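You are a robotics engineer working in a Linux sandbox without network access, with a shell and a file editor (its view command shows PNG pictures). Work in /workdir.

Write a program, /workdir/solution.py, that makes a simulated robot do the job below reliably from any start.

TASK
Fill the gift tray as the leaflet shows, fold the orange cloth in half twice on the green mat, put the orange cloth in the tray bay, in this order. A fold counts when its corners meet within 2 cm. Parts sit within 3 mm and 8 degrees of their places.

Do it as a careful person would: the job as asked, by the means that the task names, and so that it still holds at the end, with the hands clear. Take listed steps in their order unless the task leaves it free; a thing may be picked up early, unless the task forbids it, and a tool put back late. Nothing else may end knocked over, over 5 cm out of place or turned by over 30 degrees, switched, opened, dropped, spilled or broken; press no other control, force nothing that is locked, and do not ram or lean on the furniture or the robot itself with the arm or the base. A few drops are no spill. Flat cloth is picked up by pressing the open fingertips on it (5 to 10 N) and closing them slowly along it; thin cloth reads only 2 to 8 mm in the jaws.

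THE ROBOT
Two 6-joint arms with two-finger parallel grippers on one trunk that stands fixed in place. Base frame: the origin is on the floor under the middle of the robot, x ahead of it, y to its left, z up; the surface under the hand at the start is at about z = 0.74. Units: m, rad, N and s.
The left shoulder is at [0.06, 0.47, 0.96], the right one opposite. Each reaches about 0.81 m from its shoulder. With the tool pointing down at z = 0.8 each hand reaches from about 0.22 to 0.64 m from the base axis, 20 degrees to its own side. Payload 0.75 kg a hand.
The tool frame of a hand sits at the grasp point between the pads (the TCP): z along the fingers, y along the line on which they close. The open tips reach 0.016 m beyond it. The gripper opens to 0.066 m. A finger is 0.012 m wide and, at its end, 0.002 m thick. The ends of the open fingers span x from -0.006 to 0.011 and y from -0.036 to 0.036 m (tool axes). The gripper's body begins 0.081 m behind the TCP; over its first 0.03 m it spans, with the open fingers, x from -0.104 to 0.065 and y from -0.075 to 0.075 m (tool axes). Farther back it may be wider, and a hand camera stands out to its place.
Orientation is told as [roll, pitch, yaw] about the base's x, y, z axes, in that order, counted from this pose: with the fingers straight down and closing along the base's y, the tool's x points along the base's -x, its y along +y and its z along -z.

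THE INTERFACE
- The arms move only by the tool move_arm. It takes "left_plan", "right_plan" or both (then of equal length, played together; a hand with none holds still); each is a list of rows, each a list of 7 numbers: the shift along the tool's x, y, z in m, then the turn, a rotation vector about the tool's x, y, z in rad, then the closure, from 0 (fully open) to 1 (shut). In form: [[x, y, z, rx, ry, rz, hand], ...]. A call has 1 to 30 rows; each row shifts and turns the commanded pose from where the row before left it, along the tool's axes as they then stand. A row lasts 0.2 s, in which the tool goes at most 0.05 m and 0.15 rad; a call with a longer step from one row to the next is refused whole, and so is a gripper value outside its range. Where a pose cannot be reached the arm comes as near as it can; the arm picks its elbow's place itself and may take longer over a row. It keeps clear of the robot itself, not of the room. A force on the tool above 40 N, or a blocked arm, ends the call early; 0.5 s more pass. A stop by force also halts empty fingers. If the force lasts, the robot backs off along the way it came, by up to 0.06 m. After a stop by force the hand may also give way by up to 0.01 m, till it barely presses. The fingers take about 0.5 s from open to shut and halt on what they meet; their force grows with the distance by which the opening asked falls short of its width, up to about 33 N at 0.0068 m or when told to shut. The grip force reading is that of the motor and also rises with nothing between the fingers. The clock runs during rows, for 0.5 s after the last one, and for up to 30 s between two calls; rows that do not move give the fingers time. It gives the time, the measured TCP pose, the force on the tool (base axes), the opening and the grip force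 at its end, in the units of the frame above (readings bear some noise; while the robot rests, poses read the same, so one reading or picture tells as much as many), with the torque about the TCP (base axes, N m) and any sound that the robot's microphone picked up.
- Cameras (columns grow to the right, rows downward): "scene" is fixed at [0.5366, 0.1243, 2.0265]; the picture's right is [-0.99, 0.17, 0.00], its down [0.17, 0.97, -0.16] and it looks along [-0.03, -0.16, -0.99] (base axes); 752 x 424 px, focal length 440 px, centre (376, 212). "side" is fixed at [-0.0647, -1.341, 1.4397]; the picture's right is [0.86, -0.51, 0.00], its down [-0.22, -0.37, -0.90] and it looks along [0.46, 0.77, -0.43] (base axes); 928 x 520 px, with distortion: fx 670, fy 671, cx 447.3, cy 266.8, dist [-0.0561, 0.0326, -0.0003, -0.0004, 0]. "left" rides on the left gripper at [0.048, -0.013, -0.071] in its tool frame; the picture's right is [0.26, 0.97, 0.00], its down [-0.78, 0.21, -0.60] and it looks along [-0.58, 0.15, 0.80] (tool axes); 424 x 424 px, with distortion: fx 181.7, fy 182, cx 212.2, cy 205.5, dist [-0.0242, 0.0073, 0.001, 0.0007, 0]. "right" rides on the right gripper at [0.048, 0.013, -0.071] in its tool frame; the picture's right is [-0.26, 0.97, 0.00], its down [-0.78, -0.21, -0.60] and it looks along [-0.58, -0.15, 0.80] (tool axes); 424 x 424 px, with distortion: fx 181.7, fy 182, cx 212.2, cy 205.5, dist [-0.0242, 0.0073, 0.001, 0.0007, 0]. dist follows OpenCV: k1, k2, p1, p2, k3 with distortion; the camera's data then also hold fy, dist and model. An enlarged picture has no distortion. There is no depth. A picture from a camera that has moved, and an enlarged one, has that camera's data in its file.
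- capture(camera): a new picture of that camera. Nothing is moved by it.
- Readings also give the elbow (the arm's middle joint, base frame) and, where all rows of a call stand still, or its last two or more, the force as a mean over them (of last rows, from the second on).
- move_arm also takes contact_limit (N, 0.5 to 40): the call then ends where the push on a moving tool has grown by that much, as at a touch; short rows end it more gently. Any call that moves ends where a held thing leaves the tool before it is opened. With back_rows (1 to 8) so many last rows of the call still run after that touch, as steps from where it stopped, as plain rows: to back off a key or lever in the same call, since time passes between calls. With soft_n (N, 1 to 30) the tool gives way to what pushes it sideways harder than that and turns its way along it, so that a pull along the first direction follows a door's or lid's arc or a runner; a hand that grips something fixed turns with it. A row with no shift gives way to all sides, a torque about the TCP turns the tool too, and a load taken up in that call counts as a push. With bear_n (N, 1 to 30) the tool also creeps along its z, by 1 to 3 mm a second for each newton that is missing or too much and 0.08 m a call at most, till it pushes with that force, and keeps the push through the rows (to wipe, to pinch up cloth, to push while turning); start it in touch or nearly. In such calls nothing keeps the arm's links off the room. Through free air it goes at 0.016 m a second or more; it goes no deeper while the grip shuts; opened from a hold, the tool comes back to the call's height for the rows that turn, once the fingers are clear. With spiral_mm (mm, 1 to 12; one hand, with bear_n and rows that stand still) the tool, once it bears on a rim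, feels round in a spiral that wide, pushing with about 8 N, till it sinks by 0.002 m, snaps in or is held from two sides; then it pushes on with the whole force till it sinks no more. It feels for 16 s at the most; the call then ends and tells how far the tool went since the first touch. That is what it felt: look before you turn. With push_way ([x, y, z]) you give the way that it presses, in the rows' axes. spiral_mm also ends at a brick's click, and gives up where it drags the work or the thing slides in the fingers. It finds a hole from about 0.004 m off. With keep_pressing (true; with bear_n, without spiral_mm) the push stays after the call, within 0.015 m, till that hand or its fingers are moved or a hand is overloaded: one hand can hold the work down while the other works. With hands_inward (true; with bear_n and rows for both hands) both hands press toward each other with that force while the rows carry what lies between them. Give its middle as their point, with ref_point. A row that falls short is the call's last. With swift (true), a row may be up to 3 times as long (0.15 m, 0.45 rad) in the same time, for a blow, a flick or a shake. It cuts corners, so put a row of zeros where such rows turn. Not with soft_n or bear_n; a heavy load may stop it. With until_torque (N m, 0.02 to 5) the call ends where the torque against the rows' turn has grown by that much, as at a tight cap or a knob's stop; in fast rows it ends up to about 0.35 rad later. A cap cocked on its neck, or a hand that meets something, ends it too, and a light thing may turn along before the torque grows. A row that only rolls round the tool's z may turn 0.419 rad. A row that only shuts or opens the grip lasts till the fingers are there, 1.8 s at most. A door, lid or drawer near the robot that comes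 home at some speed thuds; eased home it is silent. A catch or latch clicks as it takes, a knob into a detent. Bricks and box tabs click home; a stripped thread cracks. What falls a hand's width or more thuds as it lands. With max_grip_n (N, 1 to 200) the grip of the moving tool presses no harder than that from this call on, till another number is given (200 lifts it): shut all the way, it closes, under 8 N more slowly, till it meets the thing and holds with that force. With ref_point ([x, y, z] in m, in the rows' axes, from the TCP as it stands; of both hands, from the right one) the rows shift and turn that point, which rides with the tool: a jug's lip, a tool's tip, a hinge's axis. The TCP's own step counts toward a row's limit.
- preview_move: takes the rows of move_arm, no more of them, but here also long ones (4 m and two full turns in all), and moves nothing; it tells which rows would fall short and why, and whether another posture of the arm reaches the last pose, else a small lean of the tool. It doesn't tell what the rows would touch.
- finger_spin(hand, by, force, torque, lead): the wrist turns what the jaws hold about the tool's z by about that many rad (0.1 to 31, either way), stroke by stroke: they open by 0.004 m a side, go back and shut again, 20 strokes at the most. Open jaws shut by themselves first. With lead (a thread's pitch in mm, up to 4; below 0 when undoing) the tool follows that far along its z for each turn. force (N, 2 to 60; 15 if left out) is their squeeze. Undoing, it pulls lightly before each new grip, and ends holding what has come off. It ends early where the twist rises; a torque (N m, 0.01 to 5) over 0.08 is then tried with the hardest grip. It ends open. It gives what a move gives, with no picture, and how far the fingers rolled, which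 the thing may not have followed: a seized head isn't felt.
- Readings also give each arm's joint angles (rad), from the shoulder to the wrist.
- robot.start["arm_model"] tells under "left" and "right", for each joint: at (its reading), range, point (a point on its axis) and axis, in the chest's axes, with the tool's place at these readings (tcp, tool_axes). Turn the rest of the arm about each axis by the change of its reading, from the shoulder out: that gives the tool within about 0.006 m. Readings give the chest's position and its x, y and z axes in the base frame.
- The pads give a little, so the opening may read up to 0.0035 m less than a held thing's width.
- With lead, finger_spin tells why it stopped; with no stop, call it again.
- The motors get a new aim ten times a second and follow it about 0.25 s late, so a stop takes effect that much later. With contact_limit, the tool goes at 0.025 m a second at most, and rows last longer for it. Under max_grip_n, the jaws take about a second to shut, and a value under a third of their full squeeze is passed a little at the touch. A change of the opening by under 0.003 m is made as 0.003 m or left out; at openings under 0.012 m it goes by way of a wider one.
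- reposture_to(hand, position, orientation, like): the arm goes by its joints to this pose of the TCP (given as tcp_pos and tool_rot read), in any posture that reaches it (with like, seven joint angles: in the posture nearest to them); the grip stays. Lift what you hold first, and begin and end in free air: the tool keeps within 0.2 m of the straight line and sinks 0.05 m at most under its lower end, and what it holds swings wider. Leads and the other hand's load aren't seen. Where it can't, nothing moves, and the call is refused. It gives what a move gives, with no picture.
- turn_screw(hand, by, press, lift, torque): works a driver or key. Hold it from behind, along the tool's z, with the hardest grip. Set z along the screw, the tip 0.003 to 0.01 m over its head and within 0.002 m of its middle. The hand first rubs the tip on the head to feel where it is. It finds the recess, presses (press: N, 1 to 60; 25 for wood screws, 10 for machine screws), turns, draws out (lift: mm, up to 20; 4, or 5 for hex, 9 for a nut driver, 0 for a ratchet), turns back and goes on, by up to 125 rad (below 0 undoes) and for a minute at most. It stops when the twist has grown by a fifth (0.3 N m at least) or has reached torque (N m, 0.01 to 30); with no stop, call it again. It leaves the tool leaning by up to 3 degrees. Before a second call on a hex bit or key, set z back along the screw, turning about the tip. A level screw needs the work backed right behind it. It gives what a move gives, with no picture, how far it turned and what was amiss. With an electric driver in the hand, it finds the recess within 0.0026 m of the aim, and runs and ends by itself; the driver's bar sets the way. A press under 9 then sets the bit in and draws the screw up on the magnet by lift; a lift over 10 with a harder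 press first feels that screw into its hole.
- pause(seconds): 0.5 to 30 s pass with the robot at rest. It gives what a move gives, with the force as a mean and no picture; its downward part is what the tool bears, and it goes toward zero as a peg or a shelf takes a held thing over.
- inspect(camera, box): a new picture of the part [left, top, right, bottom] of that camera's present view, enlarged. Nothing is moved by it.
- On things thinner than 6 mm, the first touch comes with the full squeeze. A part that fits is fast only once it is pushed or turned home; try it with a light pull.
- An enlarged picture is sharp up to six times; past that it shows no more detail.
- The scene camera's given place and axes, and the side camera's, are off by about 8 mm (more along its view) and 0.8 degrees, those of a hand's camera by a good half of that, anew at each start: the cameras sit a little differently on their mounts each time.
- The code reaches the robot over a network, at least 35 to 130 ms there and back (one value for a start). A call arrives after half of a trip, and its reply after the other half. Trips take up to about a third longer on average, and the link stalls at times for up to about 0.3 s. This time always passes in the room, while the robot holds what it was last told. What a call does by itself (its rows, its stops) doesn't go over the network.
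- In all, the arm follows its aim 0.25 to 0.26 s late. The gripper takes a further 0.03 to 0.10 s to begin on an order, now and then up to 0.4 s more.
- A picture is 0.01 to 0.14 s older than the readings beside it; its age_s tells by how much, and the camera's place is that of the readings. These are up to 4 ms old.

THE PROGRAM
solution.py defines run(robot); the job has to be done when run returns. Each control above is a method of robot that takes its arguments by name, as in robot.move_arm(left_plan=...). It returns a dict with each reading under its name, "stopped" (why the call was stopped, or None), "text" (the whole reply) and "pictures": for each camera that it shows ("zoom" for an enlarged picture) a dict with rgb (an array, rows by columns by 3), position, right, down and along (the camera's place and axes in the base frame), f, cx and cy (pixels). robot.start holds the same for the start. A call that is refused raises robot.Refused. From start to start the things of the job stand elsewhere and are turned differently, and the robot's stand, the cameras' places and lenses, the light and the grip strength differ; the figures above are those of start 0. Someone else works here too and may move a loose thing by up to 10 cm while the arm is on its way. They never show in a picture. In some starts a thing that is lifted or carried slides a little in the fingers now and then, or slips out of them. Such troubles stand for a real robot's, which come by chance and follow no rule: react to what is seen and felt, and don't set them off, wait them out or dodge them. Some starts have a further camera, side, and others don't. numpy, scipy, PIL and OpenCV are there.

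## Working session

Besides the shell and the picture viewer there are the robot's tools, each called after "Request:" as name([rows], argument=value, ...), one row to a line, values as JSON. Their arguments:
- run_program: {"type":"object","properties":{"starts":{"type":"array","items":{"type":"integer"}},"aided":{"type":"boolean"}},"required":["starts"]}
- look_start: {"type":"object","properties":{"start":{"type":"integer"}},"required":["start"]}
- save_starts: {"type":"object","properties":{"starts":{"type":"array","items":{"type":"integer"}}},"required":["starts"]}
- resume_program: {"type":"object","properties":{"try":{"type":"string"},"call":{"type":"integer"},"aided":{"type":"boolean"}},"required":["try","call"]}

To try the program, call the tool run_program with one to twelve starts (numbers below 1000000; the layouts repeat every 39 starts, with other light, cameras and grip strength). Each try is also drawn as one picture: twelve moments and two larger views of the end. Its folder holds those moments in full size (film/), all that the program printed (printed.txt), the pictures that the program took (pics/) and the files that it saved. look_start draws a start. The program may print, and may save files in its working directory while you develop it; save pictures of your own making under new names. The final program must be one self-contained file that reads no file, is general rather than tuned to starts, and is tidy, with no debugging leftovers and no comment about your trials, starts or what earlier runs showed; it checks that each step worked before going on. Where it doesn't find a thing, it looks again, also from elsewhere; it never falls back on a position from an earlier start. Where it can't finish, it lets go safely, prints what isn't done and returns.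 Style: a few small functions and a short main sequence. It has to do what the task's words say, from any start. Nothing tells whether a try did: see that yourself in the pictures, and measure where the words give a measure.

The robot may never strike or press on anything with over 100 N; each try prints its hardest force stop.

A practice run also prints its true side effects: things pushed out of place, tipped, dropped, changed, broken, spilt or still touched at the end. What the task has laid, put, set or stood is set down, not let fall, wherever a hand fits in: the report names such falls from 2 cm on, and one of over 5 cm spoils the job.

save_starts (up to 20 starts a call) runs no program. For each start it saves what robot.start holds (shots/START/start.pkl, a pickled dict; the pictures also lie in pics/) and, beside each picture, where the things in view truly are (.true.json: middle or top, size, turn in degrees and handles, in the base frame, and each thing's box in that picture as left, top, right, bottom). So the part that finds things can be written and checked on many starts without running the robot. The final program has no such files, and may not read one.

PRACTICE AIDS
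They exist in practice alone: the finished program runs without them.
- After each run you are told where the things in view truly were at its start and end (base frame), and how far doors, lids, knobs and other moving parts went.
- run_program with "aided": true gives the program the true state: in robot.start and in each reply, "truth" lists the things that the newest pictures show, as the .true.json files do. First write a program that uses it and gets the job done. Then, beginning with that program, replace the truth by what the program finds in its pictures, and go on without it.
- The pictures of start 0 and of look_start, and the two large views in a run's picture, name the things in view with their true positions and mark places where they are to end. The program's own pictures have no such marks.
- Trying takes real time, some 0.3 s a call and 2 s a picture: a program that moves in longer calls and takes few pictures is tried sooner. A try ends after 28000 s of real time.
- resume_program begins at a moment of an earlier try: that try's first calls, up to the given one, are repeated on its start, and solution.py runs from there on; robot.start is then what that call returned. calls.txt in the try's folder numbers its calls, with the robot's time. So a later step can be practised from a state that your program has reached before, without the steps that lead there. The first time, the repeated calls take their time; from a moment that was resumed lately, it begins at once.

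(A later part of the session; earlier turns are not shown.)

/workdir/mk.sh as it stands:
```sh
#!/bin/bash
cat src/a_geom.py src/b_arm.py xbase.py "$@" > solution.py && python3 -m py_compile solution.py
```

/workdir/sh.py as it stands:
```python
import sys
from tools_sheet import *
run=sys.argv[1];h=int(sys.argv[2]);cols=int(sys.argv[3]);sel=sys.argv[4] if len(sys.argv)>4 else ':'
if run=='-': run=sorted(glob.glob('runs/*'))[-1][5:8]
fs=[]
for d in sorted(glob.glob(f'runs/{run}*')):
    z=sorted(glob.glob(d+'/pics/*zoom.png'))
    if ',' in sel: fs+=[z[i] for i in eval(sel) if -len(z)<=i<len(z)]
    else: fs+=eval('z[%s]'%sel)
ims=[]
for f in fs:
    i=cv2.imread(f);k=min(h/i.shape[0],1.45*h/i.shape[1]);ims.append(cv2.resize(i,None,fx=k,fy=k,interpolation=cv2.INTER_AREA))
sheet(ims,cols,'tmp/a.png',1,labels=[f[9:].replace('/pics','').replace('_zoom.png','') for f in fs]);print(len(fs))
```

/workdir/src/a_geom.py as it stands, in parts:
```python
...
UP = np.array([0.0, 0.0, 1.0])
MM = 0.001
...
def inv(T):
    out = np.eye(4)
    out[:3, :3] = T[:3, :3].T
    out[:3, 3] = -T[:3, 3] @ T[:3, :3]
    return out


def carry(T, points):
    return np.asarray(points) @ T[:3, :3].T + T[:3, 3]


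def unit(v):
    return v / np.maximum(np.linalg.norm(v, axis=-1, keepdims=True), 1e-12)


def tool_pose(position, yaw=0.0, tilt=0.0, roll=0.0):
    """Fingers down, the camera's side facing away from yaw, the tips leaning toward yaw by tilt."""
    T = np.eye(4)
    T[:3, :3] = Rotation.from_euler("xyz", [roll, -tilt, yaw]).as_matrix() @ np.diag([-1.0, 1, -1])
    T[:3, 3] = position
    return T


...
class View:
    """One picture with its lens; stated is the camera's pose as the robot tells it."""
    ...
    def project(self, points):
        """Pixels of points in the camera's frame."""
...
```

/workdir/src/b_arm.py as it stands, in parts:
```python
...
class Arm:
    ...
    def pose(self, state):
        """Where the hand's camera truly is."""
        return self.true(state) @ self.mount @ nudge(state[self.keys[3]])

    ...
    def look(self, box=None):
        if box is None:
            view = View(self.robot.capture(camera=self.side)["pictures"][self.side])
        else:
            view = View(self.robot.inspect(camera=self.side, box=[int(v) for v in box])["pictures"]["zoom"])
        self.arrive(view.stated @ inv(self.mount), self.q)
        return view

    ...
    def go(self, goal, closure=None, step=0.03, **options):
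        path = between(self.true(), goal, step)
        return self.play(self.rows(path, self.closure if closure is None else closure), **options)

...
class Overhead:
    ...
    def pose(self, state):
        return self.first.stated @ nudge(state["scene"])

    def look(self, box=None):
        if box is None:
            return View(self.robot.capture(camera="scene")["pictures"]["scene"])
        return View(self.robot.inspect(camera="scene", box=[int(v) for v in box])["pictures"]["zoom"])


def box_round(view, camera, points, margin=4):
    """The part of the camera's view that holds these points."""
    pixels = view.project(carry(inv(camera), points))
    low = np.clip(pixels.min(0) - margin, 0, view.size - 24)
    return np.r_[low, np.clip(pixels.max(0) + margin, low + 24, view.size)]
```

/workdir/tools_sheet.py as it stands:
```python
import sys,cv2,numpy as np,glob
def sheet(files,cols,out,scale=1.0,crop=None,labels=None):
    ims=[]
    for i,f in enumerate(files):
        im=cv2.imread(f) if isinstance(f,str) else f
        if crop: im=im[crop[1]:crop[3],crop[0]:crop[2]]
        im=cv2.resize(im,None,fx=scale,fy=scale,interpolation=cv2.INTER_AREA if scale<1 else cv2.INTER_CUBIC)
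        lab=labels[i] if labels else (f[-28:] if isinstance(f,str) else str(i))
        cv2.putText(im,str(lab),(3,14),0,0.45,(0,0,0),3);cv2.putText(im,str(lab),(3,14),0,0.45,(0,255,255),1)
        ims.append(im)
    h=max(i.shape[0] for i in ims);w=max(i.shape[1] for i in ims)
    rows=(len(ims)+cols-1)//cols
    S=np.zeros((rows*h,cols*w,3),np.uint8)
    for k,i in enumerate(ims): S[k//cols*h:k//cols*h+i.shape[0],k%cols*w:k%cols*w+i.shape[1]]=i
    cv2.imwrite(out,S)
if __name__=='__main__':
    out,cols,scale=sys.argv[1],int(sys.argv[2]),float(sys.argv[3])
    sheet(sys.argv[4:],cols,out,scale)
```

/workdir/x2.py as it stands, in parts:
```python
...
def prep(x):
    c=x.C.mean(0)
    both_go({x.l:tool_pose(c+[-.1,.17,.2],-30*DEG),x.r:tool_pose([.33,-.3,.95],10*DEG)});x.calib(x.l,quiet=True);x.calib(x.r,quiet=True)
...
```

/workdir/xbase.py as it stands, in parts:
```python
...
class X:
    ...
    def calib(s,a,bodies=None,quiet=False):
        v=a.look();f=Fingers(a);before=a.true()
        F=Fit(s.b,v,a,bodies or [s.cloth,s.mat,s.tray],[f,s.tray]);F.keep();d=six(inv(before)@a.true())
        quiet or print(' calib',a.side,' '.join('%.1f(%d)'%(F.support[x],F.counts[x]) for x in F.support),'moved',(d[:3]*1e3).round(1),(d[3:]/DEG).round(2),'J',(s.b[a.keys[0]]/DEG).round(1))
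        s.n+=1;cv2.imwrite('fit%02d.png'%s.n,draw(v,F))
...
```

Request:
run_program(starts=[30,20,2,15], aided=true)

```text
start 30: the program ran to its end; ended at 25 s after 14 calls; force stops 0; side effects: gift cloth is still touched; picture: runs/016_start30/film.png
truly, at the start (base frame, m): incense stand middle [0.526, -0.207, 0.757], turned -169.0 degrees; blue powder jar middle [0.605, -0.418, 0.765], turned 145.0 degrees; brass bell middle [0.572, -0.301, 0.779], turned 139.0 degrees; green powder jar middle [0.358, -0.265, 0.765], turned -14.0 degrees; brass candlestick middle [0.279, -0.298, 0.763], turned -128.0 degrees; white candle middle [0.461, -0.225, 0.765], turned -2.0 degrees; stubby incense stick middle [0.427, -0.302, 0.758], turned 3.0 degrees; orange cloth middle [0.439, 0.009, 0.742], its own corners [[0.257, 0.16, 0.74], [0.282, -0.168, 0.74], [0.621, -0.144, 0.74], [0.596, 0.185, 0.74]], 100% lying open; green mat top [0.547, -0.18, 0.74], turned -90.0 degrees; tray bay top [0.365, -0.485, 0.745], turned -90.0 degrees; red-lined gift tray middle [0.396, -0.485, 0.752], turned -90.0 degrees; leaflet middle [0.768, -0.468, 0.873], turned -82.0 degrees
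truly, at the end (base frame, m): incense stand middle [0.526, -0.207, 0.757], turned -169.0 degrees; blue powder jar middle [0.605, -0.418, 0.765], turned 145.0 degrees; brass bell middle [0.572, -0.301, 0.779], turned 139.0 degrees; green powder jar middle [0.358, -0.265, 0.765], turned -14.0 degrees; brass candlestick middle [0.279, -0.298, 0.763], turned -128.0 degrees; white candle middle [0.461, -0.225, 0.765], turned -2.0 degrees; stubby incense stick middle [0.427, -0.302, 0.758], turned 3.0 degrees; orange cloth middle [0.438, 0.009, 0.743], its own corners [[0.293, 0.171, 0.74], [0.315, -0.168, 0.74], [0.587, -0.151, 0.74], [0.556, 0.188, 0.74]], 82% lying open; green mat top [0.547, -0.18, 0.74], turned -90.0 degrees; tray bay top [0.365, -0.485, 0.745], turned -90.0 degrees; red-lined gift tray middle [0.396, -0.485, 0.752], turned -90.0 degrees
start 257,160,0 282,-168,0 621,-144,0 596,185,0 top 17 open 1.0
shut l t=25 miss [-0.1 -1.9  0.6] [-0.4 -0.1 -0.1] Fz 9.3 w 0.0018 12.5 
shut r t=25 miss [-0.1  2.3  0.5] [ 0.7  0.  -0.7] Fz 9.8 w 0.0 1.0 
shut 293,171,0 315,-168,0 587,-151,0 556,188,0 top 24 open 0.82

start 20: the program ran to its end; ended at 43 s after 29 calls; force stops 0; side effects: none; picture: runs/016_start20/film.png
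truly, at the start (base frame, m): incense stand middle [0.441, -0.216, 0.757], turned 123.0 degrees; blue powder jar middle [0.556, -0.294, 0.765], turned 106.0 degrees; brass bell middle [0.447, -0.288, 0.779], turned -110.0 degrees; green powder jar middle [0.585, -0.22, 0.765], turned -39.0 degrees; brass candlestick middle [0.362, -0.216, 0.763], turned 79.0 degrees; white candle middle [0.36, -0.303, 0.765], turned -97.0 degrees; stubby incense stick middle [0.3, -0.198, 0.758], turned -62.0 degrees; orange cloth middle [0.436, 0.045, 0.742], its own corners [[0.227, 0.156, 0.74], [0.318, -0.161, 0.74], [0.645, -0.068, 0.74], [0.554, 0.25, 0.74]], 100% lying open; green mat top [0.547, -0.18, 0.74], turned -90.0 degrees; tray bay top [0.365, -0.485, 0.745], turned -90.0 degrees; red-lined gift tray middle [0.396, -0.485, 0.752], turned -90.0 degrees
truly, at the end (base frame, m): incense stand middle [0.441, -0.216, 0.757], turned 123.0 degrees; blue powder jar middle [0.556, -0.294, 0.765], turned 106.0 degrees; brass bell middle [0.447, -0.288, 0.779], turned -110.0 degrees; green powder jar middle [0.585, -0.22, 0.765], turned -39.0 degrees; brass candlestick middle [0.362, -0.216, 0.763], turned 79.0 degrees; white candle middle [0.36, -0.303, 0.765], turned -97.0 degrees; stubby incense stick middle [0.3, -0.198, 0.758], turned -62.0 degrees; orange cloth middle [0.364, 0.03, 0.742], its own corners [[0.452, 0.187, 0.74], [0.422, -0.147, 0.74], [0.448, -0.133, 0.74], [0.435, 0.201, 0.74]], 47% lying open; green mat top [0.547, -0.18, 0.74], turned -90.0 degrees; tray bay top [0.365, -0.485, 0.745], turned -90.0 degrees; floor fan vanes middle [0.447, 0.684, 0.99], turned to 0.0 degrees (shut 0.0, open 180.0); red-lined gift tray middle [0.396, -0.485, 0.752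], turned -90.0 degrees
truly, parts that move: floor fan vanes turns from 0 (shut) to 180 (open) degrees: 0 at the start, 0 to 0 on the way, 0 at the end
start 227,156,0 318,-161,0 645,-68,0 554,250,0 top 17 open 1.0
shut l t=27 miss [ 3.5 -0.7  0.4] [-0.3 -0.3 -0.7] Fz 8.9 w 0.0018 10.5 
shut r t=27 miss [1.5 2.4 0.5] [ 0.6 -0.5 -0.1] Fz 9.7 w 0.0018 24.0 
shut 252,162,0 365,-157,0 612,-85,0 519,242,0 top 20 open 0.82
hung 457,188,27 481,-147,52 490,-132,28 480,195,44 top 183 open 0.11
laid l t=35 miss [-1.4 -1.4  1.4] [ 0.2 -0.8  0. ] Fz 3.5 w 0.0018 10.3 
laid r t=35 miss [0.8 2.4 2.2] [-0.2 -0.3  0.5] Fz 3.8 w 0.0016 24.1 
folded 452,187,0 422,-147,0 448,-133,0 435,201,0 top 12 open 0.47
gaps [ 17. -14.   0.] [-26. -14.   0.]

start 2: the program ran to its end; ended at 21 s after 14 calls; force stops 0; side effects: gift cloth is still touched; picture: runs/016_start2/film.png
truly, at the start (base frame, m): incense stand middle [0.601, -0.203, 0.757], turned -21.0 degrees; blue powder jar middle [0.372, -0.249, 0.765], turned -67.0 degrees; brass bell middle [0.476, -0.261, 0.779], turned 106.0 degrees; green powder jar middle [0.256, -0.228, 0.765], turned 7.0 degrees; brass candlestick middle [0.311, -0.165, 0.763], turned -98.0 degrees; white candle middle [0.548, -0.214, 0.765], turned -125.0 degrees; stubby incense stick middle [0.307, -0.244, 0.758], turned 132.0 degrees; orange cloth middle [0.407, 0.073, 0.742], its own corners [[0.226, 0.225, 0.74], [0.249, -0.104, 0.74], [0.588, -0.081, 0.74], [0.565, 0.249, 0.74]], 100% lying open; green mat top [0.547, -0.13, 0.74], turned -90.0 degrees; tray bay top [0.365, -0.435, 0.745], turned -90.0 degrees; red-lined gift tray middle [0.396, -0.435, 0.752], turned -90.0 degrees
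truly, at the end (base frame, m): incense stand middle [0.601, -0.203, 0.757], turned -21.0 degrees; blue powder jar middle [0.372, -0.249, 0.765], turned -67.0 degrees; brass bell middle [0.476, -0.261, 0.779], turned 106.0 degrees; green powder jar middle [0.256, -0.228, 0.765], turned 7.0 degrees; brass candlestick middle [0.311, -0.165, 0.763], turned -98.0 degrees; white candle middle [0.548, -0.214, 0.765], turned -125.0 degrees; stubby incense stick middle [0.307, -0.244, 0.758], turned 132.0 degrees; orange cloth middle [0.426, 0.074, 0.743], its own corners [[0.268, 0.237, 0.74], [0.286, -0.101, 0.74], [0.583, -0.091, 0.74], [0.575, 0.249, 0.74]], 91% lying open; green mat top [0.547, -0.13, 0.74], turned -90.0 degrees; tray bay top [0.365, -0.435, 0.745], turned -90.0 degrees; red-lined gift tray middle [0.396, -0.435, 0.752], turned -90.0 degrees
start 226,225,0 249,-104,0 588,-81,0 565,249,0 top 17 open 1.0
shut l t=20 miss [ 4.5 -6.2  0.7] [-1.  -0.4  0.3] Fz 9.5 w 0.0 25.1 
shut r t=20 miss [0.8 7.1 1.5] [ 1.  -0.9 -0.6] Fz 9.5 w 0.0 26.1 
shut 268,237,0 286,-101,0 583,-91,0 575,249,0 top 30 open 0.91

start 15: the program ran to its end; ended at 37 s after 29 calls; force stops 0; side effects: none; picture: runs/016_start15/film.png
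truly, at the start (base frame, m): incense stand middle [0.546, -0.187, 0.757], turned 12.0 degrees; blue powder jar middle [0.389, -0.192, 0.765], turned -138.0 degrees; brass bell middle [0.647, -0.26, 0.779], turned -146.0 degrees; green powder jar middle [0.542, -0.258, 0.765], turned -66.0 degrees; brass candlestick middle [0.369, -0.274, 0.763], turned 18.0 degrees; white candle middle [0.29, -0.215, 0.765], turned 85.0 degrees; stubby incense stick middle [0.472, -0.289, 0.758], turned -131.0 degrees; orange cloth middle [0.448, 0.077, 0.742], its own corners [[0.265, 0.227, 0.74], [0.292, -0.102, 0.74], [0.631, -0.074, 0.74], [0.603, 0.255, 0.74]], 100% lying open; green mat top [0.597, -0.13, 0.74], turned -90.0 degrees; tray bay top [0.415, -0.435, 0.745], turned -90.0 degrees; red-lined gift tray middle [0.446, -0.435, 0.752], turned -90.0 degrees
truly, at the end (base frame, m): incense stand middle [0.546, -0.187, 0.757], turned 12.0 degrees; blue powder jar middle [0.339, -0.168, 0.765], turned -133.0 degrees; brass bell middle [0.647, -0.26, 0.779], turned -146.0 degrees; green powder jar middle [0.542, -0.258, 0.765], turned -66.0 degrees; brass candlestick middle [0.369, -0.274, 0.763], turned 18.0 degrees; white candle middle [0.29, -0.215, 0.765], turned 85.0 degrees; stubby incense stick middle [0.472, -0.289, 0.758], turned -131.0 degrees; orange cloth middle [0.36, 0.061, 0.745], its own corners [[0.412, 0.228, 0.74], [0.426, -0.107, 0.74], [0.434, -0.107, 0.754], [0.412, 0.23, 0.769]], 40% lying open; green mat top [0.597, -0.13, 0.74], turned -90.0 degrees; tray bay top [0.415, -0.435, 0.745], turned -90.0 degrees; red-lined gift tray middle [0.446, -0.435, 0.752], turned -90.0 degrees; floor fan vanes middle [0.497, 0.735, 0.99], turned to 0.0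 degrees (shut 0.0, open 180.0)
truly, parts that move: floor fan vanes turns from 0 (shut) to 180 (open) degrees: 0 at the start, 0 to 0 on the way, 0 at the end
start 265,227,0 292,-102,0 631,-74,0 603,255,0 top 17 open 1.0
shut l t=22 miss [ 3.  -1.9  0.1] [-0.6 -0.4  0.1] Fz 11.5 w 0.0017 23.8 
shut r t=22 miss [-0.7  5.5  0.7] [ 0.5 -0.8 -0.4] Fz 11.8 w 0.0019 24.7 
shut 302,238,0 328,-100,0 597,-81,0 572,258,0 top 32 open 0.83
hung 460,225,31 470,-111,44 497,-108,30 495,224,32 top 179 open 0.1
laid l t=30 miss [ 0.6 -0.3  1.9] [ 0.2 -0.5 -0.3] Fz 3.1 w 0.0017 24.0 
laid r t=30 miss [-0.6  2.1  3.2] [-0.  -0.6  0.3] Fz 3.1 w 0.0017 24.4 
folded 412,228,0 426,-107,0 434,-107,14 412,230,29 top 32 open 0.4
gaps [  0.  -2. -29.] [ -8.   0. -14.]
```

```bash
cd /workdir && python3 sh.py - 230 7
```

```text
18
```

View /workdir/tmp/a.png

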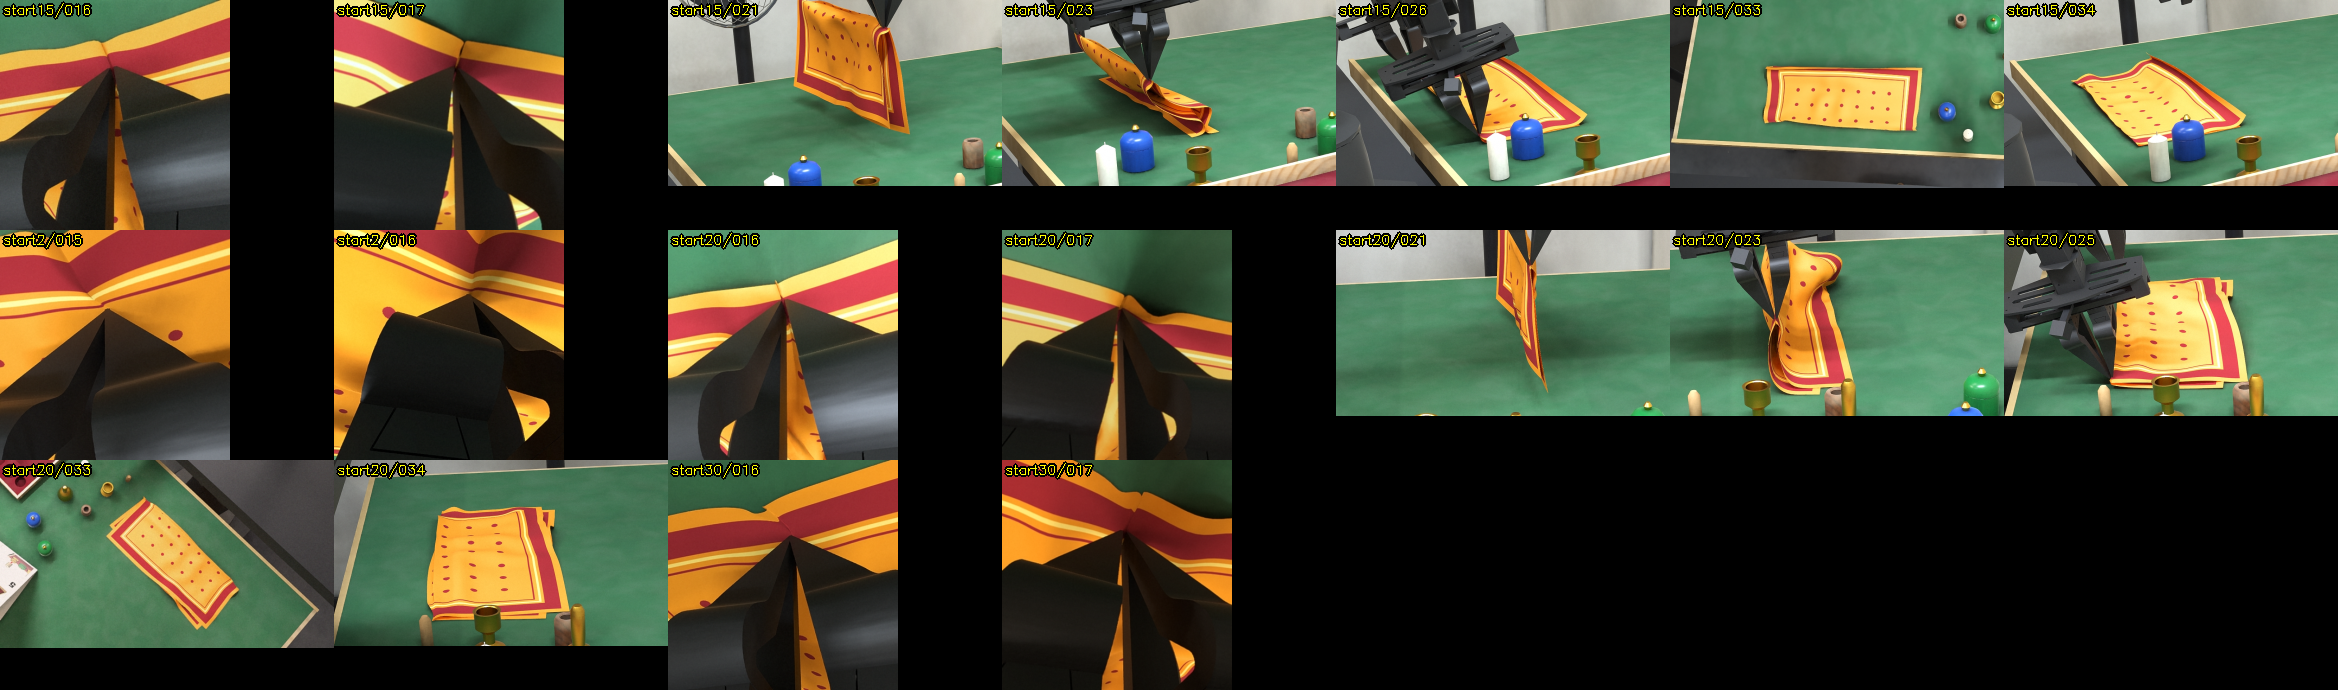

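```bash
cd /workdir && cat > x7r.py <<'EOF'
def run(robot):
    x=X(robot);prep(x);l=x.l;C=x.C;u=unit(C[2]-C[1]);v=np.cross(UP,u);yaw=np.arctan2(u[1],u[0]);ims=[]
    for back,z in ((.16,.07),(.2,.1)):
        l.go(tool_pose(C[3]-u*back-v*.12+UP*z,yaw));x.calib(l)
        P=C[3]-v*.125;cam=l.pose(x.b);w=l.look(box_round(View(robot.start['pictures']['left']),cam,P+np.array([v*.07,-v*.07,UP*.03])))
        a,b=np.meshgrid(np.arange(60,190,.1),np.arange(30,-10,-.1));pts=C[3]-v*a[...,None]*MM+UP*b[...,None]*MM
        uv=w.project(carry(inv(l.pose(x.b)),pts)).astype(np.float32)-.5
        im=cv2.remap(w.rgb[:,:,::-1].copy(),uv[...,0],uv[...,1],cv2.INTER_CUBIC)
        for k in range(0,1300,100): cv2.line(im,(k,0),(k,400),(255,255,255),1);cv2.putText(im,str(60+k//10),(k+2,14),0,.5,(255,255,255))
        for k in range(0,400,100): cv2.line(im,(0,k),(1300,k),(255,255,255),1)
        ims.append(im)
    cv2.imwrite('prof.png',np.vstack(ims))
EOF
./mk.sh x2.py x7r.py
```

```text
(no output)
```

Request:
run_program(starts=[34], aided=true)

```text
start 34: the program ran to its end; ended at 8 s after 9 calls; force stops 0; side effects: none; picture: runs/017_start34/film.png
truly, at the start (base frame, m): incense stand middle [0.471, -0.134, 0.757], turned 20.0 degrees; blue powder jar middle [0.343, -0.13, 0.765], turned -40.0 degrees; brass bell middle [0.609, -0.19, 0.779], turned -133.0 degrees; green powder jar middle [0.267, -0.167, 0.765], turned -94.0 degrees; brass candlestick middle [0.416, -0.165, 0.763], turned -80.0 degrees; white candle middle [0.498, -0.219, 0.765], turned 105.0 degrees; stubby incense stick middle [0.342, -0.198, 0.758], turned -126.0 degrees; orange cloth middle [0.406, 0.141, 0.742], its own corners [[0.237, 0.306, 0.74], [0.235, -0.023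, 0.74], [0.575, -0.026, 0.74], [0.577, 0.305, 0.74]], 100% lying open; green mat top [0.547, -0.08, 0.74], turned -90.0 degrees; tray bay top [0.365, -0.385, 0.745], turned -90.0 degrees; red-lined gift tray middle [0.396, -0.385, 0.752], turned -90.0 degrees
truly, at the end (base frame, m): incense stand middle [0.471, -0.134, 0.757], turned 20.0 degrees; blue powder jar middle [0.343, -0.13, 0.765], turned -40.0 degrees; brass bell middle [0.609, -0.19, 0.779], turned -133.0 degrees; green powder jar middle [0.267, -0.167, 0.765], turned -94.0 degrees; brass candlestick middle [0.416, -0.165, 0.763], turned -80.0 degrees; white candle middle [0.498, -0.219, 0.765], turned 105.0 degrees; stubby incense stick middle [0.342, -0.198, 0.758], turned -126.0 degrees; orange cloth middle [0.406, 0.141, 0.742], its own corners [[0.237, 0.306, 0.74], [0.235, -0.023, 0.74], [0.575, -0.026, 0.74], [0.577, 0.305, 0.74]], 100% lying open; green mat top [0.547, -0.08, 0.74], turned -90.0 degrees; tray bay top [0.365, -0.385, 0.745], turned -90.0 degrees; red-lined gift tray middle [0.396, -0.385, 0.752], turned -90.0 degrees
 calib left 0.9(109) 1.0(97) 0.0(0) moved [ 0.5  1.5 -0.2] [ 0.19  0.21 -0.05] J [-0.6 -0.4  0.6  2.2 -1.1  3. ]
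 calib left 1.0(106) 1.0(97) 0.0(0) moved [ 0.2 -0.1  0.2] [ 0.04 -0.04  0.02] J [-0.5 -0.4  0.6  2.2 -1.1  3. ]
```

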